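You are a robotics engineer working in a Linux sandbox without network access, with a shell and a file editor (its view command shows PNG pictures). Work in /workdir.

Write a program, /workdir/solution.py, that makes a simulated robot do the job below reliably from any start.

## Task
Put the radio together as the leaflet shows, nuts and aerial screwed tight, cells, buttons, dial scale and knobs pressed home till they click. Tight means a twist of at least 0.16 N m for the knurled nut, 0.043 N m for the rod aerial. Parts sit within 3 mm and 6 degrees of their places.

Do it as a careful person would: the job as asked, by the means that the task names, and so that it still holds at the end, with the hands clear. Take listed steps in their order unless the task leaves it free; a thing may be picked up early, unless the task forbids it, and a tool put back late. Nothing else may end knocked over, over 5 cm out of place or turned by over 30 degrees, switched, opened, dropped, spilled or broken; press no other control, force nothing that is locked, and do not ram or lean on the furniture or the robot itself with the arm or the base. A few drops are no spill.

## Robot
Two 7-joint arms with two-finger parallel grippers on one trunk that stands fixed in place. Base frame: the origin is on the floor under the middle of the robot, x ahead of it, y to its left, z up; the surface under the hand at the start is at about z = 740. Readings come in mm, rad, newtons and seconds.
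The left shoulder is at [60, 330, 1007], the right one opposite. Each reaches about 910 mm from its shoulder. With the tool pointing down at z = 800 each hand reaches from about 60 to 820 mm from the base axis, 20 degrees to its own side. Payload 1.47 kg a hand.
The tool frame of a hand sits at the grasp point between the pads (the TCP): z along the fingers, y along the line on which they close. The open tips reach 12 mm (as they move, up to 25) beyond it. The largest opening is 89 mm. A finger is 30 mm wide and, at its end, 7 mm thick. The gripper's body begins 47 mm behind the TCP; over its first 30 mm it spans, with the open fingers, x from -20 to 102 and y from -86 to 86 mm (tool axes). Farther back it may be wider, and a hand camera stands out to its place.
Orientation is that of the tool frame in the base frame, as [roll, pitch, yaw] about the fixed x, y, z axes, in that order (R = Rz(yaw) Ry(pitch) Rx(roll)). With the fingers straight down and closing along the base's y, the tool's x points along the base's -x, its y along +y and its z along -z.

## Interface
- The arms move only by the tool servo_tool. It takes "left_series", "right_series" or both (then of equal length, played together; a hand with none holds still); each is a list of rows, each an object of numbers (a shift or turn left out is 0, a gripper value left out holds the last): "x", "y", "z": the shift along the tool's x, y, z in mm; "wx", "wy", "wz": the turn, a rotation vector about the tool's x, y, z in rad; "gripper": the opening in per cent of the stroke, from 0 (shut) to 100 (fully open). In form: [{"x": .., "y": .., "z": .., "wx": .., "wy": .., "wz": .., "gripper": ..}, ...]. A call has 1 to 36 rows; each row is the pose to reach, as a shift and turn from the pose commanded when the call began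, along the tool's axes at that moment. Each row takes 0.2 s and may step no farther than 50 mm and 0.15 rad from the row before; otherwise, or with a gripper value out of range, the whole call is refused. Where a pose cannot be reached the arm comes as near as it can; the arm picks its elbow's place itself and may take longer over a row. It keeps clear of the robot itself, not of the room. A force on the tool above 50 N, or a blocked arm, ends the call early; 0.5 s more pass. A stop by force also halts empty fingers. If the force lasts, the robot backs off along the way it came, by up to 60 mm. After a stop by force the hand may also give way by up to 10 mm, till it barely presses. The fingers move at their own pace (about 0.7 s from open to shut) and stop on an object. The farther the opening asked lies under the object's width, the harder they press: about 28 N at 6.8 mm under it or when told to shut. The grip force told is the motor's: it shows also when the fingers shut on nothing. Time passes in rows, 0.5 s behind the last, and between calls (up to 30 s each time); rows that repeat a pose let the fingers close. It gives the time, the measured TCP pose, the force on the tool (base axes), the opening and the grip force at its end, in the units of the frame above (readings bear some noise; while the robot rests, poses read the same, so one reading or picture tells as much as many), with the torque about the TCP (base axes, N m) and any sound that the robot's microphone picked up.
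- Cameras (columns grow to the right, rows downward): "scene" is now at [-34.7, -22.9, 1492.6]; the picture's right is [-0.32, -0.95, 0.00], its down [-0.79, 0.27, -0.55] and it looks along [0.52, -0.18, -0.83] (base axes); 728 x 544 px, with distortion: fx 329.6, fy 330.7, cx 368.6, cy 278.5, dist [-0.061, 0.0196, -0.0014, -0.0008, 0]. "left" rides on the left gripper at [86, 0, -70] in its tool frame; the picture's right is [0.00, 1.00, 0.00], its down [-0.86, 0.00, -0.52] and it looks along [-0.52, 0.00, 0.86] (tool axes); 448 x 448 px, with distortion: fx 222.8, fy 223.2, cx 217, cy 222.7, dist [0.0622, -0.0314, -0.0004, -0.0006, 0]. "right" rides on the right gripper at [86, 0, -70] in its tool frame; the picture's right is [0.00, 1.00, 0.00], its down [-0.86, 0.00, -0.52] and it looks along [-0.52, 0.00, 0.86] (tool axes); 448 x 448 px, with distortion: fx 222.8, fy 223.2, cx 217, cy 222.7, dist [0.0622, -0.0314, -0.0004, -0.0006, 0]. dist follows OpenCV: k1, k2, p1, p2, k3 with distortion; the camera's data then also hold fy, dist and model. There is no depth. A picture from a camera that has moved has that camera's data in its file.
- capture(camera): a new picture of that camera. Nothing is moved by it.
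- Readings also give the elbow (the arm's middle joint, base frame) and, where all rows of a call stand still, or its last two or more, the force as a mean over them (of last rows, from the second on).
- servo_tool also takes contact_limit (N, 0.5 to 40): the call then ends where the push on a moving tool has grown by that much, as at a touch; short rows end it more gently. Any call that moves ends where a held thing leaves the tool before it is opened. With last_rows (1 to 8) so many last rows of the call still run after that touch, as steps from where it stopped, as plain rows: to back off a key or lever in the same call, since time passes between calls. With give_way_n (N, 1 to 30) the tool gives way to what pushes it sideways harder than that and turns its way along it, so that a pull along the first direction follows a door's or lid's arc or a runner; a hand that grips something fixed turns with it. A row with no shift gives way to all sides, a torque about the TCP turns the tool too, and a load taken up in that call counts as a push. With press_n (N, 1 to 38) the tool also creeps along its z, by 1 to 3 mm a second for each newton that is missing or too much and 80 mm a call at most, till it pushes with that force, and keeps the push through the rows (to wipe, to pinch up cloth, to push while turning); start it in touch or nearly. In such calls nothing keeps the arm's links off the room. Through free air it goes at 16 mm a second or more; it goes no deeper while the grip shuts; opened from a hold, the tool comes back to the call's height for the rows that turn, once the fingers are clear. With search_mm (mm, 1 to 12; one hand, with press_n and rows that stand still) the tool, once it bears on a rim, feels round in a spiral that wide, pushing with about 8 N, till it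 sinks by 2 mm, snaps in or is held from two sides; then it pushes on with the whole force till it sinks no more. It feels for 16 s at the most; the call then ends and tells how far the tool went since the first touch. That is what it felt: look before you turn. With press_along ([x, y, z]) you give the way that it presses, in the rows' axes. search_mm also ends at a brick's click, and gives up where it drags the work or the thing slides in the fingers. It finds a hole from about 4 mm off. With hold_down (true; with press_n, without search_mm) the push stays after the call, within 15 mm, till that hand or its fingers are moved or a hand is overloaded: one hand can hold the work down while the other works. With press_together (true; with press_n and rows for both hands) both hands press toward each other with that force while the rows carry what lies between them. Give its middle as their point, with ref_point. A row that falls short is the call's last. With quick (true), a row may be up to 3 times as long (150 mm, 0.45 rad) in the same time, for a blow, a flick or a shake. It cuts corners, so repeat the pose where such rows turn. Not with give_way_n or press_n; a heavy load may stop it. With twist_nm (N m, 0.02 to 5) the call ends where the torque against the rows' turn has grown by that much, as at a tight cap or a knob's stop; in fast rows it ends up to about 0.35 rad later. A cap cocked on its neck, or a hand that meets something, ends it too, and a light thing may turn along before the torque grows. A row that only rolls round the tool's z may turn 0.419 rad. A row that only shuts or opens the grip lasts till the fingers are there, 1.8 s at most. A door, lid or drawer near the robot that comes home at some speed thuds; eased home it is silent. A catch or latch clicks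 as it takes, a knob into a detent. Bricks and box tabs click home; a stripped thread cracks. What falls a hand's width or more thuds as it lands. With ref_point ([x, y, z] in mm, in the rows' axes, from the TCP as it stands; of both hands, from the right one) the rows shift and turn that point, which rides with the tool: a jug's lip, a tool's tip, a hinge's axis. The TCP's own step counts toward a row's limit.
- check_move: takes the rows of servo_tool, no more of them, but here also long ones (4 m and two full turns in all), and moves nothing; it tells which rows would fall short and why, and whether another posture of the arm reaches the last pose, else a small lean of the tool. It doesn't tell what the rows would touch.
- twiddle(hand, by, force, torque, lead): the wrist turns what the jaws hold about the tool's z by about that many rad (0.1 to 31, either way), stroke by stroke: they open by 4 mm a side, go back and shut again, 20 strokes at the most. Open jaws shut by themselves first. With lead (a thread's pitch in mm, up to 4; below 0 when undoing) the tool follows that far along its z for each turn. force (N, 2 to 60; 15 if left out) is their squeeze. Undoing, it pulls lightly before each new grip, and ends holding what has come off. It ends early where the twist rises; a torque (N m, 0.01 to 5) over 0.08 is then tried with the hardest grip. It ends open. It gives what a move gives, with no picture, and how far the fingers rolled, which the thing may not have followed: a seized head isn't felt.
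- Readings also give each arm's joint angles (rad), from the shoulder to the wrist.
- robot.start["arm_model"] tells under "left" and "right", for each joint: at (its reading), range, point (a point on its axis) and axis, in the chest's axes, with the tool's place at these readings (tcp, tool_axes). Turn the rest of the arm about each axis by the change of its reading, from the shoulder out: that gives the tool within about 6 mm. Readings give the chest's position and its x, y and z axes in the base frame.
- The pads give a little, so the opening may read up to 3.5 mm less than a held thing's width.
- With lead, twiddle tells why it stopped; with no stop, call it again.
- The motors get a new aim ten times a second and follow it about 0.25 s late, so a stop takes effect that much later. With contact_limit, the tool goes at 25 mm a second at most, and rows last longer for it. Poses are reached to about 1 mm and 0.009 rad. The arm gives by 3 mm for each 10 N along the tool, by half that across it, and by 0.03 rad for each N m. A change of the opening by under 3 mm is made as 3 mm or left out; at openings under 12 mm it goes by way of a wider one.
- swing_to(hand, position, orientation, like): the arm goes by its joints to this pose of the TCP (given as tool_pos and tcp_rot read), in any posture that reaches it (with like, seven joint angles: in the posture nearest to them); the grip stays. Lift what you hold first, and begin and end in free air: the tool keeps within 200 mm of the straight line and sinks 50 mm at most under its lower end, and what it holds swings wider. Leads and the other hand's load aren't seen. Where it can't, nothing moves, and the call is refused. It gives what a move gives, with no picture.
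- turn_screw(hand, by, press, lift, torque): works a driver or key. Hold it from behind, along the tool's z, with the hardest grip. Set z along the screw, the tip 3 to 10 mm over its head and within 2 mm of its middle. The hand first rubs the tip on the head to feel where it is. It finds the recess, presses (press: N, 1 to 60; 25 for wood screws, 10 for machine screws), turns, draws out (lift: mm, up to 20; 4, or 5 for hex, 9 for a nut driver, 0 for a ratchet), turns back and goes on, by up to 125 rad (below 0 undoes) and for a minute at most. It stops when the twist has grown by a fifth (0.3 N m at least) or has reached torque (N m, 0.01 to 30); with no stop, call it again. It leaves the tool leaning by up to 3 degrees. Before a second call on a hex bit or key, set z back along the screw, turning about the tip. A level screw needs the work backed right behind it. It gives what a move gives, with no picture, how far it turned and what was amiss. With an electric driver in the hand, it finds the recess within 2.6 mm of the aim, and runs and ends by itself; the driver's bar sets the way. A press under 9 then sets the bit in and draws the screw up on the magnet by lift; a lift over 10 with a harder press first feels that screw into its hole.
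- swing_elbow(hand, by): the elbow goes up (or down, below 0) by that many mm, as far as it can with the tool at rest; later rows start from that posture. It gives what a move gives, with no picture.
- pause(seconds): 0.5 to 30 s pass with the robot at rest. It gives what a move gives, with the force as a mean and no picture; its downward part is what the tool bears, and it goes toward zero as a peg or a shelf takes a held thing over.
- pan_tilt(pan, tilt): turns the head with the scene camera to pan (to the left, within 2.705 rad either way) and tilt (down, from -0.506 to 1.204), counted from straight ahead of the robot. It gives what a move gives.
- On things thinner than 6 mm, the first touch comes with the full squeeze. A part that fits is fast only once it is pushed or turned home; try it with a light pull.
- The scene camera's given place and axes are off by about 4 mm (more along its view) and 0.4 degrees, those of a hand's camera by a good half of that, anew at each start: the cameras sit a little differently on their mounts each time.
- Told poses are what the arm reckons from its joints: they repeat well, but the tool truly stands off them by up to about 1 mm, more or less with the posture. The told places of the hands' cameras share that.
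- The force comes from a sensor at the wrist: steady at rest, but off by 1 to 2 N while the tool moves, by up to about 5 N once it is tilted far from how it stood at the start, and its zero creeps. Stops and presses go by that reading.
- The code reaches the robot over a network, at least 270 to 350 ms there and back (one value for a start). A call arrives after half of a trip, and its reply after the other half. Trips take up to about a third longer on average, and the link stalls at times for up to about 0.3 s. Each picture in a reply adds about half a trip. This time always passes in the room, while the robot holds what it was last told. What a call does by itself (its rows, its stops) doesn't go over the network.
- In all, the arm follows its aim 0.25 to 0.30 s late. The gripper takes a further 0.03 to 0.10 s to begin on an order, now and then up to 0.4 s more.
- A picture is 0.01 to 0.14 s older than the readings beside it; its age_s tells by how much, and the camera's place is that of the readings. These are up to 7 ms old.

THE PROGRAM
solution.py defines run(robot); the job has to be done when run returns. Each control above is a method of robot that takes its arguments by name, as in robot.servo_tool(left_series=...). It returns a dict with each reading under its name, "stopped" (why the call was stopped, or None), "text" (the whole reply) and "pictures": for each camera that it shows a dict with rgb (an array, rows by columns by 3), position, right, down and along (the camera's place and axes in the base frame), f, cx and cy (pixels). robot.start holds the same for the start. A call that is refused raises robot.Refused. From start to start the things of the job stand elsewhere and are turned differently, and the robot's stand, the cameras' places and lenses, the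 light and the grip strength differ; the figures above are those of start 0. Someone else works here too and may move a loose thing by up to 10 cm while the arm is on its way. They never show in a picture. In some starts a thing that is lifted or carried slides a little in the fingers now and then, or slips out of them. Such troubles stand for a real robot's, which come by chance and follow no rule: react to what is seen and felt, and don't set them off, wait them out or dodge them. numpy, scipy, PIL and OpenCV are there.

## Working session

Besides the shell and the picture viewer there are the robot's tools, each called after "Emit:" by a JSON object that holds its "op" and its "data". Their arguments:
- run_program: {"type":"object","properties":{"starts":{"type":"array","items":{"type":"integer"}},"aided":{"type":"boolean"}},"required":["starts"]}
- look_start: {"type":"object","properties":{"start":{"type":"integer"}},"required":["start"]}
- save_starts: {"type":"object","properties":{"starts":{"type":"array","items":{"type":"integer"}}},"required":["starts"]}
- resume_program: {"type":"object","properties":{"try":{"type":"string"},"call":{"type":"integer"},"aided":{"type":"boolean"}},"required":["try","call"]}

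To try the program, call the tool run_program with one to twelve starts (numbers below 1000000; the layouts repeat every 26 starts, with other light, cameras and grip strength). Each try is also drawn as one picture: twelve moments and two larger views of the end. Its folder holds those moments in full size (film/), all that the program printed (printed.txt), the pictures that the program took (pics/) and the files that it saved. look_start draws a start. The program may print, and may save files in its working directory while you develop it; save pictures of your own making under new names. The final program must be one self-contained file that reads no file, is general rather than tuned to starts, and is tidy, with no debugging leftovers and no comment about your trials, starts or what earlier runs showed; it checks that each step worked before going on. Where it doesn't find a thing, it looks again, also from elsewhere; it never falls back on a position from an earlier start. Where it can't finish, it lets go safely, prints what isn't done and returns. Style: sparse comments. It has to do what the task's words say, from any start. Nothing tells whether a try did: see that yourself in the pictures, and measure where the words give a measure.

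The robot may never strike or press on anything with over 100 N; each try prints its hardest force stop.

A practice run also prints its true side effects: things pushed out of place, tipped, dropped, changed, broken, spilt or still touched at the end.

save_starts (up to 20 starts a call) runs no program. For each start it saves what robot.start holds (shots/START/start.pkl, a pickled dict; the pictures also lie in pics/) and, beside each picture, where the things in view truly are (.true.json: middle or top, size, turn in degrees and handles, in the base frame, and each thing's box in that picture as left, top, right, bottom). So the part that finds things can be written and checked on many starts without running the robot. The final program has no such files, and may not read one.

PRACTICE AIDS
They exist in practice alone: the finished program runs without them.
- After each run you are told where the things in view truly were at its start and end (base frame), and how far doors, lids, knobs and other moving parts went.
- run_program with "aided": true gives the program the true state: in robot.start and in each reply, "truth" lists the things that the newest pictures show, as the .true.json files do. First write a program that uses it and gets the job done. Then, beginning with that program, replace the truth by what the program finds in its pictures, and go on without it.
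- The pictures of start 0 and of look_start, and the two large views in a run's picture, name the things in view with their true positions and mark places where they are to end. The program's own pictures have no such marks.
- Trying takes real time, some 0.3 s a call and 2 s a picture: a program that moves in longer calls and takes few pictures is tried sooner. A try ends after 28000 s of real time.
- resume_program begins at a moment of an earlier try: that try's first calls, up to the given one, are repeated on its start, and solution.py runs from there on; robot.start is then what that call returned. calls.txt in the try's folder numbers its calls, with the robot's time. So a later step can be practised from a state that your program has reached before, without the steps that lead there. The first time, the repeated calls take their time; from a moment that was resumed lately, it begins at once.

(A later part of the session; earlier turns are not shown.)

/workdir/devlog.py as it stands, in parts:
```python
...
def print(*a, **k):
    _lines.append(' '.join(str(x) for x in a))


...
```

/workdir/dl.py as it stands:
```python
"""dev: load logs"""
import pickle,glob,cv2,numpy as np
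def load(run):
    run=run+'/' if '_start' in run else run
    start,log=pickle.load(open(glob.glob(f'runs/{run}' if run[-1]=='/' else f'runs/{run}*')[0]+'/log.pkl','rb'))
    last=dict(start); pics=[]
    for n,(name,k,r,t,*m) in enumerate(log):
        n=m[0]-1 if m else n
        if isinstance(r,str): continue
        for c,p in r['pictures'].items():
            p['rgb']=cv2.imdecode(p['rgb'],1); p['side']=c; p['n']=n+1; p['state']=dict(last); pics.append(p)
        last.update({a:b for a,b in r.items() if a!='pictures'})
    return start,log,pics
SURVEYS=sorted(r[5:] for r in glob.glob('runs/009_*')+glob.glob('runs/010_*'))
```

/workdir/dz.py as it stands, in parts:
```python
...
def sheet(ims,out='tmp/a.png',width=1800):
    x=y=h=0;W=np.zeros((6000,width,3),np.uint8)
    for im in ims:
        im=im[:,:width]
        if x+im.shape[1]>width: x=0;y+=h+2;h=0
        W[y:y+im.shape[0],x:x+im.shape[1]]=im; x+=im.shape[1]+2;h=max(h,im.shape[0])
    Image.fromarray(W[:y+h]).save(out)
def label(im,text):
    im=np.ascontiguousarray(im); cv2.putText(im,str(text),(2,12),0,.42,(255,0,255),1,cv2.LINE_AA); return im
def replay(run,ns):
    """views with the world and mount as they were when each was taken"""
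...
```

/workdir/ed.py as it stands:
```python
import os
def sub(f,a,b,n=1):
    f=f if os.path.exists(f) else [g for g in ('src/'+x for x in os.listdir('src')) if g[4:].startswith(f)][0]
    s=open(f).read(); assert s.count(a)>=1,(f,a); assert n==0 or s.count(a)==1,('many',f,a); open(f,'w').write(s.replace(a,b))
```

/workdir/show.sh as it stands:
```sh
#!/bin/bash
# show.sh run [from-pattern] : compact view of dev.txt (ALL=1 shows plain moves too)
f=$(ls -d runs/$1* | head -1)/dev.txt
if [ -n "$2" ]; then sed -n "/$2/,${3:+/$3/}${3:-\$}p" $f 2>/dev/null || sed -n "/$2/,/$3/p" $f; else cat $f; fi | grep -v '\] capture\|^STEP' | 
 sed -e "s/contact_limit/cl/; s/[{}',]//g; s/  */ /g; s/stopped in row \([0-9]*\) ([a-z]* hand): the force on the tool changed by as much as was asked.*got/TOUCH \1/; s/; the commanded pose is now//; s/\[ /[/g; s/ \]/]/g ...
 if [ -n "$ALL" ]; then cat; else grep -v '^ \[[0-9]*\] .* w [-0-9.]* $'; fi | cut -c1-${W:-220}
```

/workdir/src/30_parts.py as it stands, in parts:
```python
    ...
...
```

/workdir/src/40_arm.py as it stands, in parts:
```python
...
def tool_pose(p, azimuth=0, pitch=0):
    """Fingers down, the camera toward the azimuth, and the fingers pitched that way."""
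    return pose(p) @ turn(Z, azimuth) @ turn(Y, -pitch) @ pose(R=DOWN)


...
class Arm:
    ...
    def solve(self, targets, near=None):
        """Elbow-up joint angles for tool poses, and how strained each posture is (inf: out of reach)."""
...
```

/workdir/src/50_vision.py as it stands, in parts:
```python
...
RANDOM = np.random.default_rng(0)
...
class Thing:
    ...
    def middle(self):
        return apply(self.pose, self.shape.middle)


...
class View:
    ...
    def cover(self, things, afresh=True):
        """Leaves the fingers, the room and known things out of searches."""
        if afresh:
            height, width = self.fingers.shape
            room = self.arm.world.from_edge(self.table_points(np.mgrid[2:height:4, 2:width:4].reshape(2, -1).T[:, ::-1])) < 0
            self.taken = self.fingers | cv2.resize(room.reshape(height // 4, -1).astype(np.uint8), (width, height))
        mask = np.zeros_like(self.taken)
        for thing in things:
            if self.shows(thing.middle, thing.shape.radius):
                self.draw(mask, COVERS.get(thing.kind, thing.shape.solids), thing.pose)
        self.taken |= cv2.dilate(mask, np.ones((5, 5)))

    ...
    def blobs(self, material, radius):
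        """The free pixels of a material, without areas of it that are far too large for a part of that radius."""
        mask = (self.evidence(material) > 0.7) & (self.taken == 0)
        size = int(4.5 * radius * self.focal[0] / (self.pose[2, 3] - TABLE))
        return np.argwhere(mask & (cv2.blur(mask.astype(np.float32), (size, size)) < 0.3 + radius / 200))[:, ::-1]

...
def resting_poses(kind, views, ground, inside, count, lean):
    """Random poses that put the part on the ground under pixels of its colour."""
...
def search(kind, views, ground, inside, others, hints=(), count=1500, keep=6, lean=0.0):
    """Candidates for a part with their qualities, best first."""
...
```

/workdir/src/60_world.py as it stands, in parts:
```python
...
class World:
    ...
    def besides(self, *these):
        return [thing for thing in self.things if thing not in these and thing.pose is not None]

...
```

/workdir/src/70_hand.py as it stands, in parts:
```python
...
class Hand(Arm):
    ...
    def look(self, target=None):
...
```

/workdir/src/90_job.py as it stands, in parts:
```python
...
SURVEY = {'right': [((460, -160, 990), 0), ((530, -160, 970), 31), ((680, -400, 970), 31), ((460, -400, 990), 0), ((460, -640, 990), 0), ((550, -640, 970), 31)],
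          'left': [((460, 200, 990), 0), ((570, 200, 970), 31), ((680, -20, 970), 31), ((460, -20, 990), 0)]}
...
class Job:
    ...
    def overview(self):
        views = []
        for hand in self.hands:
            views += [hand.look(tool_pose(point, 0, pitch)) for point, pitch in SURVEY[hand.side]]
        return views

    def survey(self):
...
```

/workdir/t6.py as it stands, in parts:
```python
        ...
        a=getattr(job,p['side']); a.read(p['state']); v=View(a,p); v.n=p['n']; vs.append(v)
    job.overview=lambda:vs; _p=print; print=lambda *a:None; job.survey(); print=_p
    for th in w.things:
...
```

View /workdir/tmp/b.png

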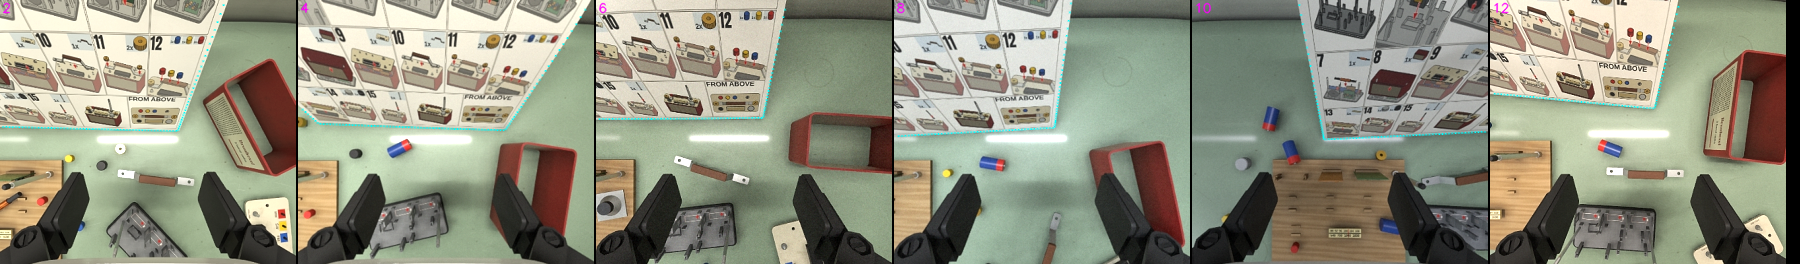

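```bash
cd /workdir && python3 - <<'E'
from ed import *
sub('50',".reshape(2, -1).T[:, ::-1])) < 0",".reshape(2, -1).T[:, ::-1])) < 16")
sub('t6.py',"_p=print; print=lambda *a:None; job.survey(); print=_p","import dz; dz.print=lambda *a:None; job.survey(); del dz.print")
sub('90','''            views += [hand.look(tool_pose(point, 0, pitch)) for point, pitch in SURVEY[hand.side]]
''','''            sway = RANDOM.uniform(-1, 1, 3) * (0, 90, 0) * (self.world.doubt > 0)
            targets = [tool_pose(point + sway, 0, pitch) for point, pitch in SURVEY[hand.side]]
            views += [hand.look(T) for T, strain in zip(targets, hand.solve(targets)[1]) if np.isfinite(strain)]
''')
E
cat > q.py <<'E'
from dz import *
run='026_start1'; start,log,pics=dl.load(run); ns=[p['n'] for p in pics][:11]
w,arms,vs=replay(run,ns); vs=vs[:10]; ths,w.table=pickle.load(open('tmp/world_1.pkl','rb'))
for t,(k,T) in zip(w.things,ths): t.pose=T
kind='tuning knob'; others=w.besides()
for v in vs: v.cover(others)
P=resting_poses(kind,vs,w.ground,lambda p:True,4000,0)
cells=collections.Counter(map(tuple,(P[:,:2,3]//40*40+20).astype(int).tolist())); print(len(P),cells.most_common(8))
print('   ',[(f.middle[:2].round().tolist(),round(float(f.quality),2)) for f in search(kind,vs,w.ground,lambda p:True,others)])
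ims=[]
for v in vs:
    im=v.rgb.copy(); im[v.taken>0]//=2; b=v.blobs('light',16); im[b[:,1],b[:,0]]=(255,0,255); ims.append(label(cv2.resize(im[:384],None,fx=.78,fy=.78),v.n))
sheet(ims)
E
python3 q.py; ./show.sh 026_start4 '=== 0' | grep -v 'radio searched' | head -70 | cut -c1-170
```

```text
4000 [((620, -540), 458), ((620, -660), 443), ((660, -540), 405), ((620, -580), 387), ((820, -100), 255), ((620, -620), 200), ((820, -140), 168), ((660, 140), 164)]
    [([806.0, -122.0], 0.06), ([913.0, -117.0], 0.05), ([914.0, -118.0], 0.05), ([822.0, -120.0], 0.04), ([844.0, -117.0], 0.04), ([916.0, -130.0], 0.0)]
=== 0 transformer at call 30
 locate transformer True 0.68 [626.01 58.56 759.] moved [-1.11 -1.3 0.] tilt 0.0
 [41] 99.7 servo r 3 [621.4 56.3 931.1] F [-0.1 -0.3 0.5] w 0.0 heard: thud | stopped in row 3 (right hand): the held thing left the tool the measured one
transformer: the transformer slipped out of the right hand
 locate transformer True 0.44 [624.37 63.1 756.64] moved [-0.6 5.28 -145.47] tilt 18.0
 locate transformer True 0.55 [623.06 62.17 758.17] moved [-1.32 -0.93 1.53] tilt 18.2
 [58] 130.4 servo r 6 cl: 5 [628.2 50.6 804.3] F [-0.5 -0.2 1.6] w 30.8 TOUCH 5
transformer: the fingers met something over the transformer
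 locate transformer True 0.46 [624.34 60.7 762.61] moved [1.29 -1.46 4.44] tilt 74.6
 fetch transformer
 locate transformer True 0.4 [627.27 57.86 759.] moved [2.93 -2.85 -3.61] tilt 0.0
 locate transformer True 0.65 [626.4 58.98 759.] moved [-0.87 1.13 0.] tilt 0.0
 locate transformer True 0.64 [625.97 59.5 759.] moved [-0.43 0.52 0.] tilt 0.0
 [86] 179.5 servo r 6 cl: 5 [626.7 59.8 798.5] F [0.4 -0.5 1.2] w 30.8 TOUCH 4
transformer: the fingers met something over the transformer
 locate transformer True 0.48 [625.91 63.54 757.48] moved [-0.06 4.03 -1.52] tilt 18.7
 locate transformer True 0.53 [626.32 59.54 759.] moved [0.42 -3.99 1.52] tilt 0.0
 load 0.55 [0.1 -0.29 0.08] free 0.79 [-1.6 -0.39 2.16 -4.04 -21.92 5.17] 1.7
 radio 0.61 [0.32 0.15 -0.15 0.82]
 load 0.63 [0.01 -0.08 0.01] free 0.65 [0.71 -0.16 -0.67 3.88 10.77 1.42] 2.0
 radio 0.55 [-0.08 0.04 0.1 -0.77]
 at entry 0 0 [0.03 -0.64 -0.15 3.65 3.84 -2.55]
 [114] 229.4 servo r 5 cl: 5 [542.2 -278.9 794.7] F [-0.5 -0.4 0.9] w 12.8 TOUCH 5
 down 2.6 [-0.02 -0.01 2.65 2.65 3.83 -2.58] [-0.5 -0.4 0.9]
 load 0.6 [0.01 -0.02 0.01] free 0.61 [0.6 -0.08 -0.57 3.05 10.04 4.25] 2.0
 radio 0.57 [-0.01 -0.08 0.01 -0.06]
 at entry 1.2 0 [1.68 -0.77 0.04 -1.23 -3.15 -1.79]
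 [119] 235.7 servo r 5 cl: 5 [542.5 -280.6 794.6] F [-0.2 -0.9 0.7] w 12.8 TOUCH 5
 down 2.5 [1.64 -0.04 2.54 -1.23 -3.15 -1.79] [-0.2 -0.9 0.7]
 load 0.6 [-0.01 -0.01 -0.01] free 0.63 [0.91 -0.1 -0.98 3.25 10.81 3.65] 2.0
 radio 0.56 [-0.36 0.24 0.21 1.72]
 at entry -1.2 0 [-1.5 -0.03 -0.25 -0.67 -2.78 4.29]
 down -1.7 [-1.35 0.15 -1.75 -0.67 -2.78 4.29] [-0.1 -0.5 0.5]
 radio 0.62 [-0.33 -0.34 -0.31 4.88]
 inspect 0.44 0.51 [-0.67 0.66 -2.27 2.26 0.51 -7.67]
=== 1 speaker at call 127
 locate speaker True 0.84 [567.09 42.36 759.49] moved [-1.02 0.43 -1.23] tilt 5.1
 meet 0.6260526081195311 [0.43 -0.75 -0.5] [0.25 -0.43 0.87] [-0.43 0.75 0.5]
 passed 0.7242137841003422 [-0.72 0.83 0.74 -10.06 -14.38 3.54]
 load 0.68 [-0.87 -0.23 -0.69] free 0.72 [-0.79 -0.2 -0.61 -4.18 20.61 3.26] 0.9
 radio 0.64 [0.12 -0.12 0.34 0.66]
 load 0.67 [-0.07 -0.02 -0.06] free 0.72 [0.09 0.02 0.12 -0.77 25.18 2.27] 1.1
 radio 0.64 [-0.2 -0.29 0.44 -1.15]
 at entry 0 0 [-0.23 0.26 -0.09 -1.96 -2.67 -1.79]
 [160] 302.4 servo r 18 cl: 5 [511.3 -294.1 839.6] F [0.3 -0.8 0.7] w 58.0 TOUCH 5
 down 31.8 [-0.09 0.85 31.81 -1.96 -2.67 -1.79] [0.3 -0.8 0.7]
 load 0.65 [-0.01 0.02 -0.01] free 0.7 [0.17 0.07 0.18 -1.96 26.39 0.6] 1.1
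 radio 0.63 [0.03 0.05 0.02 -0.23]
 at entry 1.2 0 [-0.29 1.61 -0.19 1.78 3.46 -2.06]
 [165] 308.4 servo r 18 cl: 5 [512.6 -293.6 839.6] F [0.0 -0.8 0.8] w 58.0 TOUCH 4
 down 31.8 [-0.25 2.22 31.81 1.78 3.46 -2.06] [0. -0.8 0.8]
 load 0.66 [-0.01 0.02 -0.01] free 0.71 [0.15 0.06 0.17 -1.59 25.38 0.43] 1.1
 radio 0.64 [0.06 0.1 -0.2 -0.08]
 at entry -1.2 0 [-0.36 -1.6 -0.38 1.48 2.27 6.59]
 down -1.1 [-0.29 -1.09 -1.08 -0.51 0.26 6.58] [-0.1 -0.4 2.5]
 radio 0.64 [0.69 0.21 0.01 2.83]
 inspect 0.39 0.67 [-0.17 -1.18 -2.37 -40.63 -5.4 -0.95]
=== 2 amplifier at call 173
 locate amplifier True 0.54 [653.58 -12.82 782.97] moved [0.21 -1.57 -0.02] tilt 2.8
 load 0.49 [0. -0.32 -0.01] free 0.55 [1.21 -0.47 2.81 -3.23 -98.21 11.01] 0.9
 radio 0.57 [-0.31 -0.34 -0.77 -0.83]
 load 0.56 [0.01 -0.05 0.01] free 0.57 [1.77 -0.06 -0.17 -0.65 94.12 3.08] 1.2
 radio 0.63 [-0.04 -0.01 0.2 -1.04]
 at entry 0 0 [-0.71 0.05 -0.06 0.62 -1.56 0.84]
 [196] 359.9 servo r 16 cl: 5 [558.9 -365.8 843.7] F [0.6 -0.9 1.1] w 1.6 TOUCH 12
 down 11.8 [-0.32 0.05 11.84 -1.34 -3.59 1.03] [0.6 -0.9 1.1]
 load 0.58 [-0.01 -0.02 -0.01] free 0.6 [0.19 -0.03 -0.33 1.07 -12.09 1.38] 0.8
 radio 0.63 [-0.42 1.43 0.27 1.26]
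 at entry 1.2 0 [-1.13 -0.15 0.04 0.06 -0.78 0.36]
 [201] 367.7 servo r 16 cl: 5 [558.3 -363.6 854.2] F [0.5 -0.7 1.3] w 1.6 TOUCH 7
```

View /workdir/tmp/a.png

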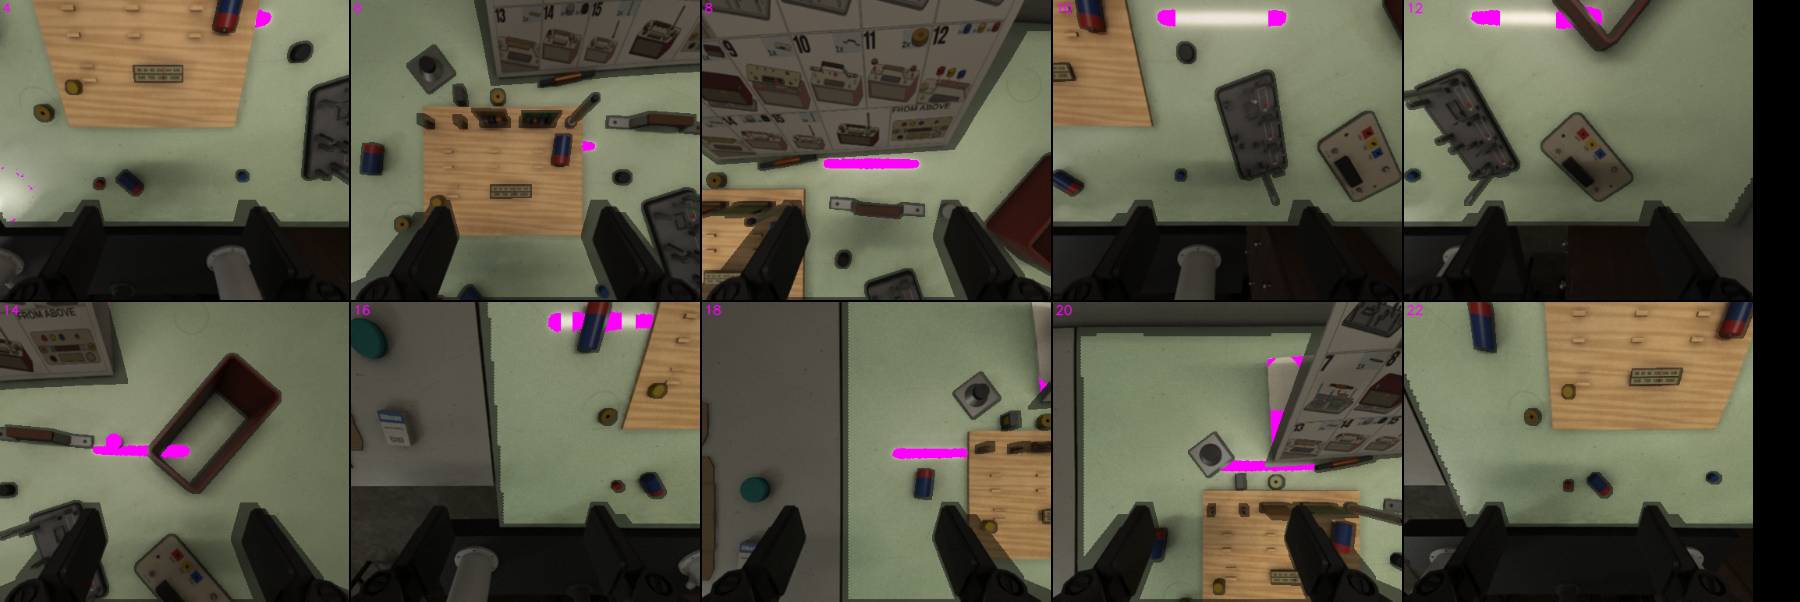

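```bash
cd /workdir && wc -l src/*.py && cat src/10_base.py src/15_colour.py src/20_shape.py
```

```text
   71 src/10_base.py
   15 src/15_colour.py
  110 src/20_shape.py
  129 src/30_parts.py
  116 src/40_arm.py
  357 src/50_vision.py
  125 src/60_world.py
  178 src/70_hand.py
   98 src/80_steps.py
  478 src/90_job.py
 1677 total
import collections
import functools
import itertools

import cv2
import numpy as np
from numpy.linalg import inv
from scipy.spatial import ConvexHull
from scipy.spatial.transform import Rotation

# Millimetres and radians throughout; a pose is a 4 x 4 matrix.
X, Y, Z = np.eye(3)
DEG = np.pi / 180


def unit(v):
    return v / np.maximum(np.linalg.norm(v, axis=-1, keepdims=True), 1e-12)


def rot(vector):
    return Rotation.from_rotvec(vector).as_matrix()


def rotvec(R):
    return Rotation.from_matrix(R).as_rotvec()


def pose(p=(0, 0, 0), R=np.eye(3)):
    T = np.eye(4)
    T[:3, :3], T[:3, 3] = R, p
    return T


def turn(axis, degrees):
    return pose(R=rot(axis * degrees * DEG))


def apply(T, points):
    return np.asarray(points, float) @ T[:3, :3].T + T[:3, 3]


def shifted(T, by):
    return pose(by) @ T


def nudged(T, step):
    """T shifted by step[:3] and turned by step[3:] about its own origin, in the outer axes."""
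    return pose(T[:3, 3] + step[:3], rot(step[3:]) @ T[:3, :3])


def step_between(A, B):
    return np.r_[B[:3, 3] - A[:3, 3], rotvec(B[:3, :3] @ A[:3, :3].T)]


def gap(A, B):
    """Distance in mm and angle in degrees between two poses."""
    step = step_between(A, B)
    return np.linalg.norm(step[:3]), np.linalg.norm(step[3:]) / DEG


def align(a, b):
    """The shortest turn that takes direction a to direction b."""
    axis = np.cross(a, b)
    if np.linalg.norm(axis) < 1e-9:
        return np.eye(3) if a @ b > 0 else rot(np.pi * unit(np.cross(a, X if abs(a[0]) < 0.9 else Y)))
    return rot(unit(axis) * np.arctan2(np.linalg.norm(axis), a @ b))


def heading(v):
    return np.arctan2(v[1], v[0]) / DEG

# Colours relative to the table top, as logarithms: brightness, red and blue over green; then their spreads
# in brightness, saturation and hue.
COLOURS = {
    'table': (-0.08, 0, 0, 0.27, 0.035, 0.025), 'wood': (-0.08, 0.3, -0.16, 0.22, 0.05, 0.035), 'paper': (0, 0.13, 0.09, 0.45, 0.07, 0.07),
    'grey': (-0.38, 0.1, 0.15, 0.35, 0.03, 0.03), 'dark': (-1.05, 0.11, 0.13, 0.33, 0.05, 0.06), 'steel': (-0.15, 0.11, 0.11, 0.45, 0.04, 0.05),
    'light': (0.03, 0.1, 0.15, 0.25, 0.03, 0.03), 'iron': (-0.65, 0.09, 0.11, 0.4, 0.05, 0.08), 'red': (-0.47, 1.02, 0.04, 0.3, 0.26, 0.08),
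    'yellow': (-0.1, 0.26, -0.81, 0.4, 0.25, 0.05), 'blue': (-0.43, -0.24, 0.6, 0.28, 0.2, 0.06), 'navy': (-0.76, -0.16, 0.67, 0.28, 0.17, 0.08),
    'brass': (-0.45, 0.29, -0.65, 0.38, 0.14, 0.055), 'copper': (-0.6, 0.64, -0.49, 0.36, 0.2, 0.06), 'cream': (0.22, 0.15, 0.02, 0.2, 0.025, 0.025),
    'ivory': (0.2, 0.16, -0.15, 0.3, 0.06, 0.04), 'maroon': (-1.05, 0.72, -0.02, 0.38, 0.19, 0.07), 'olive': (-0.35, 0.1, -0.05, 0.3, 0.05, 0.04),
    'brown': (-0.47, 0.42, -0.07, 0.2, 0.08, 0.045), 'amber': (-0.65, 0.47, -0.4, 0.33, 0.18, 0.08), 'green': (-0.95, -0.2, -0.3, 0.35, 0.16, 0.18),
    'chrome': (-0.2, 0.15, 0, 0.45, 0.13, 0.07)}
NEUTRAL = np.array([0.1, 0.14])
MATERIALS = [*COLOURS, 'plain', 'rough']



# ---------------------------------------------------------------- shapes

def box(x0, x1, y0, y1, z0, z1):
    return np.array(list(itertools.product((x0, x1), (y0, y1), (z0, z1))), float)


def slab(x, y, z0, z1, at=(0, 0)):
    return box(at[0] - x / 2, at[0] + x / 2, at[1] - y / 2, at[1] + y / 2, z0, z1)


def lathe(*profile, at=(0, 0), sides=32):
    """A convex body of revolution about z from (radius, height) pairs."""
    a = (np.arange(sides) + 0.5) * 2 * np.pi / sides
    return np.concatenate([np.c_[at[0] + r * np.cos(a), at[1] + r * np.sin(a), np.full(sides, z)] for r, z in profile])


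def disc(r, z0, z1, at=(0, 0), sides=32):
    return lathe((r, z0), (r, z1), at=at, sides=sides)


def outline(x, y, r, steps=6):
    corners = ((1, 1), (-1, 1), (-1, -1), (1, -1))
    return np.array([(sx * (x / 2 - r) + r * np.cos(a), sy * (y / 2 - r) + r * np.sin(a))
                     for k, (sx, sy) in enumerate(corners) for a in (k + np.arange(steps + 1) / steps) * np.pi / 2])


def extrude(points, z0, z1):
    return np.concatenate([np.c_[points, np.full(len(points), z)] for z in (z0, z1)])


class Shape:
    """A union of convex solids, each given as (corner points, material), with samples of its edges and faces."""

    def __init__(self, solids, spacing=2.0):
        self.solids = solids
        self.corners = np.concatenate([points for points, _ in solids])
        planes, edges, faces, first = [], [], [], 0
        for points, material in solids:
            hull = ConvexHull(points)
            equations = hull.equations
            planes.append(equations[np.unique(equations.round(4) + 0.0, axis=0, return_index=True)[1]])
            colour = MATERIALS.index(material)
            for i, triangle in enumerate(hull.simplices):
                faces.append((*(triangle + first), *equations[i, :3], colour))
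                for k, j in enumerate(hull.neighbors[i]):
                    if j > i and material != 'rough' and equations[i, :3] @ equations[j, :3] < 0.9999:
                        edges.append((*(np.delete(triangle, k) + first), *equations[i, :3], *equations[j, :3], colour))
            first += len(points)
        self.planes = np.concatenate(planes)
        self.starts = np.cumsum([0] + [len(p) for p in planes[:-1]])
        self._sample_edges(np.reshape(edges, (-1, 9)), spacing)
        self._sample_faces(np.array(faces), spacing)
        self.low, self.high = self.corners.min(0), self.corners.max(0)
        self.middle = (self.low + self.high) / 2
        self.radius = np.linalg.norm(self.corners - self.middle, axis=1).max()

    def _sample_edges(self, edges, spacing):
        ends = edges[:, :2].astype(int)
        length = np.linalg.norm(np.subtract(*self.corners[ends.T]), axis=1)
        count = np.where(length < 0.35, 0, np.maximum(np.round(length / spacing), 1)).astype(int)
        edge = np.repeat(np.arange(len(edges)), count)
        share = (np.arange(len(edge)) - np.repeat(np.cumsum(count) - count, count) + 0.5) / count[edge]
        a, b = self.corners[ends[edge].T]
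        at, n1, n2 = a + (b - a) * share[:, None], edges[edge, 2:5], edges[edge, 5:8]
        crease = (n1 * n2).sum(1) < 0.85
        out = unit(n1 + n2)
        beside = [self.distance(at + 0.12 * unit(n - m * (n * m).sum(1)[:, None]) - 0.03 * m) < 0 for n, m in ((n1, n2), (n2, n1))]
        free = self.distance(at + 0.2 * out) > 0
        keep = (self.distance(at) > -0.02) & ~(crease & free & (beside[0] | beside[1]))
        keep &= free | (self.distance(at + 0.2 * unit(n1 - n2)) > 0.02) | (self.distance(at + 0.2 * unit(n2 - n1)) > 0.02)
        self.edge_ends, self.edge_share = ends[edge][keep], share[keep]
        self.edge, self.along, self.n1, self.n2 = at[keep], unit(b - a)[keep], n1[keep], n2[keep]
        self.crease, self.edge_length = crease[keep], (length / np.maximum(count, 1))[edge][keep]

    def _sample_faces(self, faces, spacing):
        a, b, c = self.corners[faces[:, :3].astype(int).T]
        area = np.cumsum(np.linalg.norm(np.cross(b - a, c - a), axis=1) / 2)
        n = int(area[-1] / spacing ** 2) + 1
        k = np.arange(n) + 0.5
        face = np.searchsorted(area, k / n * area[-1])
        u, v = (k * 0.7548777 % 1)[:, None], (k * 0.5698403 % 1)[:, None]
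        u, v = np.where(u + v > 1, 1 - u, u), np.where(u + v > 1, 1 - v, v)
        at, normal = a[face] + u * (b - a)[face] + v * (c - a)[face], faces[face, 3:6]
        keep = np.flatnonzero(self.distance(at + 0.03 * normal) > 0)
        keep = keep[np.argsort(keep * 0.618034 % 1)]
        self.face, self.normal, self.material = at[keep], normal[keep], faces[face[keep], 6].astype(int)
        self.area = area[-1] * len(keep) / n

    def distance(self, points):
        """A lower bound of each point's distance from the shape; below zero inside it."""
        heights = np.asarray(points, np.float32) @ self.planes[:, :3].T.astype(np.float32) + self.planes[:, 3].astype(np.float32)
        return np.maximum.reduceat(heights, self.starts, axis=1).min(1)

    def hides(self, points, eye):
        """Which points are hidden from the eye by this shape."""
        normals, offsets = self.planes[:, :3].T.astype(np.float32), self.planes[:, 3].astype(np.float32) + 0.12
        here = points.astype(np.float32) @ normals + offsets
        slope = eye.astype(np.float32) @ normals + offsets - here
        t = -here / np.where(np.abs(slope) < 1e-6, 1e-6, slope)
        enter = np.maximum.reduceat(np.where(slope <= -1e-6, t, 0), self.starts, axis=1)
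        leave = np.minimum.reduceat(np.where(slope > -1e-6, t, 1), self.starts, axis=1)
        return (np.maximum(enter, 0) < np.minimum(leave, 1)).any(1)

    def edges_seen(self, eye):
        to_eye = unit(eye - self.edge)
        f1, f2 = (to_eye * self.n1).sum(1), (to_eye * self.n2).sum(1)
        seen = np.flatnonzero((f1 * f2 < 0) | self.crease & (np.maximum(f1, f2) > 0))
        return seen[~self.hides(self.edge[seen], eye)]
```

```bash
cd /workdir && cat src/30_parts.py src/40_arm.py
```

```text
# ---------------------------------------------------------------- the kit
# A part's frame has x along its length, y toward the radio's back and z up as it rests on the table.

TABLE, TABLE_SIZE = 740.0, np.array([803, 1287])
SIDES = (-1, 1)
CELL_XS, STUD_XS, STEM_XS = (-53, 0, 53), (-75, 75), (-54, -28, -2)


def moved(T, solids):
    return [(apply(T, points), material) for points, material in solids]


def frame(x, y, wall, z0, z1, at):
    return [slab(wall, y, z0, z1, (at[0] + s * (x - wall) / 2, at[1])) for s in SIDES] + \
           [slab(x - 2 * wall, wall, z0, z1, (at[0], at[1] + s * (y - wall) / 2)) for s in SIDES]


def chassis_solids():
    grey = [np.r_[extrude(outline(169, 83, 6), 6, 9.5), extrude(outline(166, 80, 4.5), 9.5, 11)], *frame(28, 17, 1.6, 11, 15, (-42, 1))]
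    marks = []
    for s in SIDES:
        grey += [slab(2.3, 16, 11, 36.5, (s * 79.5, 25)), slab(2.2, 16, 11, 51.6, (s * 26.5, 25))]
        grey += [slab(2.2, 2.6, 51.6, 63.5, (s * 26.5, 25 + t * 6.7)) for t in SIDES]
        for x, y, reach, depth, slot, top in ((-38, -34, 32, 9.7, 3.3, 42), (40, -28, 31, 8.3, 2.1, 37.5), (38, -3, 25, 8.3, 2.1, 37.5)):
            grey += [slab(6, (depth - slot) / 2, 11, top, (x + s * (reach - 3), y + t * (depth + slot) / 4)) for t in SIDES]
            grey.append(slab(2.5, slot, 11, top, (x + s * (reach - 1.25), y)))
    for x in CELL_XS:
        grey += [slab(6.7, 1.8, 11, 23.5, (x + s * 17.5, 25 + t * 14.2)) for s in SIDES for t in SIDES]
        marks += frame(34.4, 13.8, 1.9, 11, 11.15, (x - 0.8, 24.9))
    return [(extrude(outline(178, 92, 10), 0, 6), 'grey'), *((solid, 'grey') for solid in grey), *((mark, 'plain') for mark in marks),
            *((lathe((2.9, 11), (2.9, 111.5), (1.9, 113), at=(x, 0), sides=16), 'steel') for x in STUD_XS)]


def cabinet_solids():
    outer, inner = outline(178, 92, 10), outline(170.6, 84.6, 6.3)
    return [*((extrude(np.array([outer[k - 1], outer[k], inner[k], inner[k - 1]]), 0, 88), 'maroon') for k in range(len(outer))),
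            (box(-76, 76, -46.3, -46, 7.5, 80.5), 'olive')]


def panel_solids():
    solids = [(extrude(outline(178, 92, 10), 5.2, 9.2), 'cream'), (slab(160, 74, 0, 5.2), 'rough'), (slab(73.3, 23.3, 9.2, 20, (0, -28)), 'dark'),
              (disc(6.6, 9.2, 10, (44, 29)), 'steel'), (lathe((2, 9.2), (2, 17.5), (1, 19), at=(44, 29), sides=16), 'steel')]
    for x, colour in zip(STEM_XS, ('red', 'yellow', 'blue')):
        solids += [(slab(20, 16, 9.2, 9.35, (x, 29)), colour), (lathe((2.2, 9.2), (2.2, 15), (1.2, 16.5), at=(x, 29), sides=16), 'dark')]
    for s in SIDES:
        solids += [(disc(3.2, 9.2, 9.35, (s * 75, 0), 16), 'plain'), (disc(5.6, 9.2, 9.8, (s * 60, -28)), 'steel'),
                   (lathe((3, 9.2), (3, 18.5), (2, 20), at=(s * 60, -28), sides=16), 'steel')]
    return solids


def handle_solids():
    solids = [(slab(73.3, 15.8, 31.7, 36.7), 'brown')]
    for s in SIDES:
        solids += [(slab(38, 16.2, 0, 4, (s * 67, 0)), 'steel'), (disc(3.25, 4, 4.15, (s * 75, 0), 16), 'plain'),
                   (np.array([(s * x, y, z) for x, z in ((48, 0), (50, 4), (35.2, 32), (32.7, 32)) for y in (-8.1, 8.1)]), 'steel')]
    return solids


def board_solids(width, height, parts_top, colour):
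    return [(slab(width, 1.6, 0, height), colour), (box(6 - width / 2, width / 2 - 6, -9, -0.8, 15, parts_top), 'rough')]


def tray_solids():
    rough = [slab(18, 4, 8, 13, (x, y)) for x in (-102, -19, 64) for y in (8, 35.5)] + [slab(22, 3, 8, 11, (-93, y)) for y in (-27, -47)]
    rough += [slab(8, 11, 8, 40, (x, 85)) for x in (-130, -72)] + [slab(48, 10, 8, 22, (-14, 87)), slab(60, 10, 8, 22, (62, 87))]
    return [(slab(289, 235, 0.5, 8), 'wood'), *((solid, 'rough') for solid in rough)]


def button_solids(colour):
    return [(lathe((7.85, 0), (7.85, 12), (7.3, 12.6)), colour)]


LYING = turn(Y, 90)
SOLIDS = {
    'chassis': chassis_solids(), 'cabinet': cabinet_solids(), 'panel': panel_solids(), 'handle': handle_solids(), 'tray': tray_solids(),
    'leaflet': moved(turn(X, -29), [(box(-210, 210, 0, 1.5, 1, 300), 'paper')]),
    'transformer': [(slab(24, 13, 0, 22), 'iron'), (slab(12.7, 13.4, 6, 18), 'yellow')],
    'speaker': [(disc(13.1, 13, 21), 'dark'), (slab(58, 58, 0, 3), 'steel'), (lathe((22, 3), (13, 13)), 'steel')],
    'amplifier': board_solids(44, 70, 50, 'amber'), 'tuner': board_solids(56, 60, 40, 'green'),
    'cell': moved(LYING, [(disc(12.35, -24.7, 9.7), 'navy'), (disc(12.5, 9.7, 22.7), 'red'), (disc(3.6, 22.7, 24.7, sides=16), 'steel')]),
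    'rod': moved(LYING, [(disc(6.15, -23.35, 23.35, sides=24), 'copper'), (disc(5, -50, 50, sides=24), 'dark')]),
    'nut': [(disc(5.3, 0, 3.8, sides=16), 'brass'), (disc(10.87, 3.8, 13), 'brass'), (disc(3.1, 13, 13.15, sides=16), 'plain')],
    'red button': button_solids('red'), 'yellow button': button_solids('yellow'), 'blue button': button_solids('blue'),
    'dial scale': [(slab(68, 18.1, 0, 3.5), 'ivory'), (slab(68, 1.7, 3.5, 3.65), 'plain'), (box(6.5, 8, -8.9, 8.9, 3.5, 3.8), 'red')],
    'volume knob': [(lathe((10.72, 0), (10.72, 14), (9.35, 15.9)), 'dark')],
    'tuning knob': [(lathe((13.72, 0), (13.72, 14.1), (12.2, 16)), 'light')],
    'aerial': [(lathe((4.2, 101.4), (4.2, 106.6), (3.2, 108.6), sides=16), 'dark'),
               *((disc(r, z0, z1, sides=16), 'chrome') for r, z0, z1 in ((6.7, 0, 10.2), (4.5, 10.2, 95.3), (3.1, 95.3, 101.4)))]}
SOLIDS['radio'] = [(slab(178, 92, 0, 112), 'rough'), (slab(156, 16, 112, 135), 'rough')]
SOLIDS['case'] = [*moved(pose(6 * Z), SOLIDS['cabinet']), SOLIDS['chassis'][0], *SOLIDS['chassis'][-2:]]

COVERS = {'tray': SOLIDS['tray'][-4:], 'leaflet': moved(turn(X, -29), [(box(x, x + 45, 0, 1, z, z + 40), 'paper') for x in range(-225, 225, 45) for z in range(-12, 300, 40)])}
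HOMES = {'amplifier': pose((-14, 87, 8)), 'tuner': pose((62, 87, 8)), 'aerial': pose((122, 88, 8)), 'dial scale': pose((14, -36, 16))}
BOARDS = ('amplifier', 'tuner')
HEADINGS = dict.fromkeys(('tray', 'leaflet', *BOARDS), (-135, -45))
FLAT = ('chassis', 'cabinet', 'panel', 'tray', 'leaflet', *BOARDS)
CAPS = ('red button', 'yellow button', 'blue button', 'volume knob', 'tuning knob')
ROUND, ROLLERS, TWO_WAY = (*CAPS, 'nut', 'aerial'), ('cell', 'rod'), ('chassis', 'cabinet', 'dial scale')
# A patch that is red, unlike its twin half a turn away: its points and the way it faces.
TELLS = {'cabinet': (np.array([(x, 46, z) for x in range(-63, 64, 14) for z in range(20, 71, 10)]), Y),
         'dial scale': (np.array([(7.25, y, 3.8) for y in np.linspace(-7, 7, 60)]), Z)}
RESTS = {kind: [np.eye(4), np.eye(4), LYING] for kind in ROUND}


@functools.lru_cache(None)
def shape_of(kind):
    size = np.ptp(np.concatenate([points for points, _ in SOLIDS[kind]]), axis=0).max()
    return Shape(SOLIDS[kind], max(1.2, size / 60))


def fingertip(opening):
    """How far the fingers reach beyond the tool's point."""
    return np.sqrt(55 ** 2 - (opening / 2 - 9) ** 2) - 30.04


@functools.lru_cache(None)
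def fingers(opening):
    pad, tip, knuckle = opening / 2, fingertip(opening), 50 + 0.41 * opening
    profiles = ((15.2, ((pad, tip), (pad + 7, tip), (pad + 7, tip - 12), (pad, tip - 12))),
                (15.6, ((pad, tip - 11), (pad + 12, tip - 11), (pad + 14, tip - 44), (pad, tip - 44))),
                (12, ((pad, tip - 42), (pad + 14, tip - 42), (pad + 26, tip - 52), (knuckle, -47), (knuckle, -77), (20, -77), (min(pad, 20), -47))))
    return Shape([(np.array([(x, s * y, z) for y, z in profile for x in (-half, half)]), 'rough') for s in SIDES for half, profile in profiles], 3.0)


WRIST = Shape([(solid, 'rough') for solid in (
    np.r_[box(-20, 29, -52, 52, -47, -77), box(-21, 38, -53, 53, -77, -100)], slab(76, 106, -145, -90), disc(45, -260, -145, sides=16), box(-58, -33, -18, 18, -120, -80),
    np.array([(x, y, z) for x, z in ((102, -77), (84, -62), (72, -72), (38, -115), (38, -128), (92, -90)) for y in (-20, 20)]))], 7.0)


# ---------------------------------------------------------------- arms

DOWN = np.diag([1.0, -1, -1])
MOUNT = pose((86, 0, -70), np.array([[0, -0.8558, -0.5173], [1, 0, 0], [0, -0.5173, 0.8558]]))
STROKE = 88.8
ROW_KEYS = ('x', 'y', 'z', 'wx', 'wy', 'wz')


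class Trouble(Exception):
    """A step did not work out and has to be looked at again."""


class Refusal(Trouble):
    pass


def tool_pose(p, azimuth=0, pitch=0):
    """Fingers down, the camera toward the azimuth, and the fingers pitched that way."""
    return pose(p) @ turn(Z, azimuth) @ turn(Y, -pitch) @ pose(R=DOWN)


def between(A, B, step=10.0, angle=0.1):
    """The poses of a straight move, without the first."""
    move = step_between(A, B)
    n = max(1, int(np.ceil(max(np.linalg.norm(move[:3]) / step, np.linalg.norm(move[3:]) / angle))))
    return [nudged(A, move * (i + 1) / n) for i in range(n)]


class Arm:
    def __init__(self, robot, side):
        self.robot, self.side = robot, side
        start = robot.start
        model, chest = start['arm_model'][side], pose(start['chest position'], np.transpose(start['chest axes']))
        self.axes, self.points = unit(np.array(model['axis']) @ chest[:3, :3].T), apply(chest, model['point'])
        self.at, self.limits = np.array(model['at']), np.transpose(model['range'])
        self.tool_at = chest @ pose(model['tcp'], rot(rotvec(np.transpose(model['tool_axes']))))
        self.shoulder = self.points[0]
        self.mount, self.cast, self.eyes = np.eye(4), None, []
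        self.read(start)
        self.aim = self.tool

    def read(self, reply):
        self.joints = np.array(reply[self.side + '_joint angles'])
        self.tool = pose(reply[self.side + '_tool_pos'], Rotation.from_euler('xyz', reply[self.side + '_tcp_rot']).as_matrix())
        self.force, self.width = np.array(reply[self.side + '_force']), reply[self.side + '_gripper_width']
        self.squeeze = reply[self.side + '_grasp_force']
        return reply

    def forward(self, joints):
        """Tool poses, joint axes and points on them, for rows of joint angles."""
        R, p, axes, points = np.tile(np.eye(3), (len(joints), 1, 1)), np.zeros((len(joints), 3)), [], []
        for axis, point, angle in zip(self.axes, self.points, (joints - self.at).T):
            axes.append(R @ axis)
            points.append(R @ point + p)
            R = R @ rot(angle[:, None] * axis)
            p = points[-1] - R @ point
        moved = np.tile(np.eye(4), (len(joints), 1, 1))
        moved[:, :3, :3], moved[:, :3, 3] = R, p
        return moved @ self.tool_at, np.stack(axes, 1), np.stack(points, 1)

    def solve(self, targets, near=None):
        """Elbow-up joint angles for tool poses, and how strained each posture is (inf: out of reach)."""
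        targets = np.reshape(targets, (-1, 4, 4))
        rest, pull = np.array([0, 0.3, 0, 1.8, 0, 1.0, 0]), np.array([0.05, 0.3, 1, 0.3, 1, 0.3, 0.1]) ** 2
        low, high = self.limits[0] + 0.3, self.limits[1] - 0.3
        low[3], low[5] = 0.65, -0.8
        q = np.tile(rest if near is None else near, (len(targets), 1))
        if near is None:
            wrist = targets[:, :3, 3] - 247 * targets[:, :3, 2] - self.shoulder
            q[:, 0] = np.arctan2(wrist[:, 1], wrist[:, 0]) * np.sign(self.axes[0, 2])
            tool, axes, _ = self.forward(q)
            a, b = tool[:, :3, 0], targets[:, :3, 0] + targets[:, :3, 2] * (targets[:, 2, 0] / (1 - targets[:, 2, 2] + 1e-6))[:, None]
            q[:, 6] = np.arctan2((np.cross(a, b) * axes[:, 6]).sum(1), (a * b).sum(1))
        for _ in range(30):
            tool, axes, points = self.forward(q)
            miss = np.c_[targets[:, :3, 3] - tool[:, :3, 3], 200 * rotvec(targets[:, :3, :3] @ tool[:, :3, :3].transpose(0, 2, 1))]
            Jt = np.concatenate([np.cross(axes, tool[:, None, :3, 3] - points), 200 * axes], 2)
            over = q - np.clip(q, low, high)
            stiffness = pull + 100 * (over != 0) + 2 + 0.3 * (miss ** 2).sum(1, keepdims=True)
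            H = Jt @ Jt.transpose(0, 2, 1) + stiffness[:, None] * np.eye(7)
            step = np.linalg.solve(H, Jt @ miss[..., None] - (pull * (q - rest) + 100 * over)[..., None])[..., 0]
            q = q + step / np.maximum(np.abs(step).max(1, keepdims=True) / 0.35, 1)
        strain = (pull * (q - rest) ** 2).sum(1) + 30 * (over ** 2).sum(1)
        wrist = targets[:, :3, 3] - 247 * targets[:, :3, 2]
        apart = (np.linalg.norm(wrist[:, :2] - self.shoulder[:2] * (1, -1), axis=1) > 240) & (wrist[:, 0] > 120)
        return q, np.where(apart & (np.linalg.norm(miss, axis=1) < 1.5) & (np.abs(over).max(1) < 0.17), strain, np.inf)

    def call(self, name, **arguments):
        """A call after which the commanded pose is only known from the reading."""
        try:
            reply = self.read(getattr(self.robot, name)(**arguments))
        except self.robot.Refused as refusal:
            raise Refusal(f'the {self.side} arm refused to move: {refusal}')
        self.aim = self.tool
        return reply

    def servo(self, poses, opening=None, **options):
        """Plays tool poses as rows and returns the last reply."""
        for first in range(0, len(poses), 36):
            chunk, back = poses[first:first + 36], inv(self.aim)
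            rows = [dict(zip(ROW_KEYS, step_between(np.eye(4), back @ T).tolist())) for T in chunk]
            if opening is not None:
                rows[0]['gripper'] = float(np.clip(100 * opening / STROKE, 0, 100))
            reply = self.call('servo_tool', **{self.side + '_series': rows}, **options)
            if reply['stopped']:
                break
            if 'press_n' not in options and gap(self.tool, chunk[-1])[0] < 2.5:
                self.aim = chunk[-1]
        return reply

    def swing(self, target, like):
        reply = self.call('swing_to', hand=self.side, position=target[:3, 3].tolist(), like=like.tolist(),
                          orientation=Rotation.from_matrix(target[:3, :3]).as_euler('xyz').tolist())
        if gap(self.tool, target)[0] < 2.5:
            self.aim = target
        return reply
```

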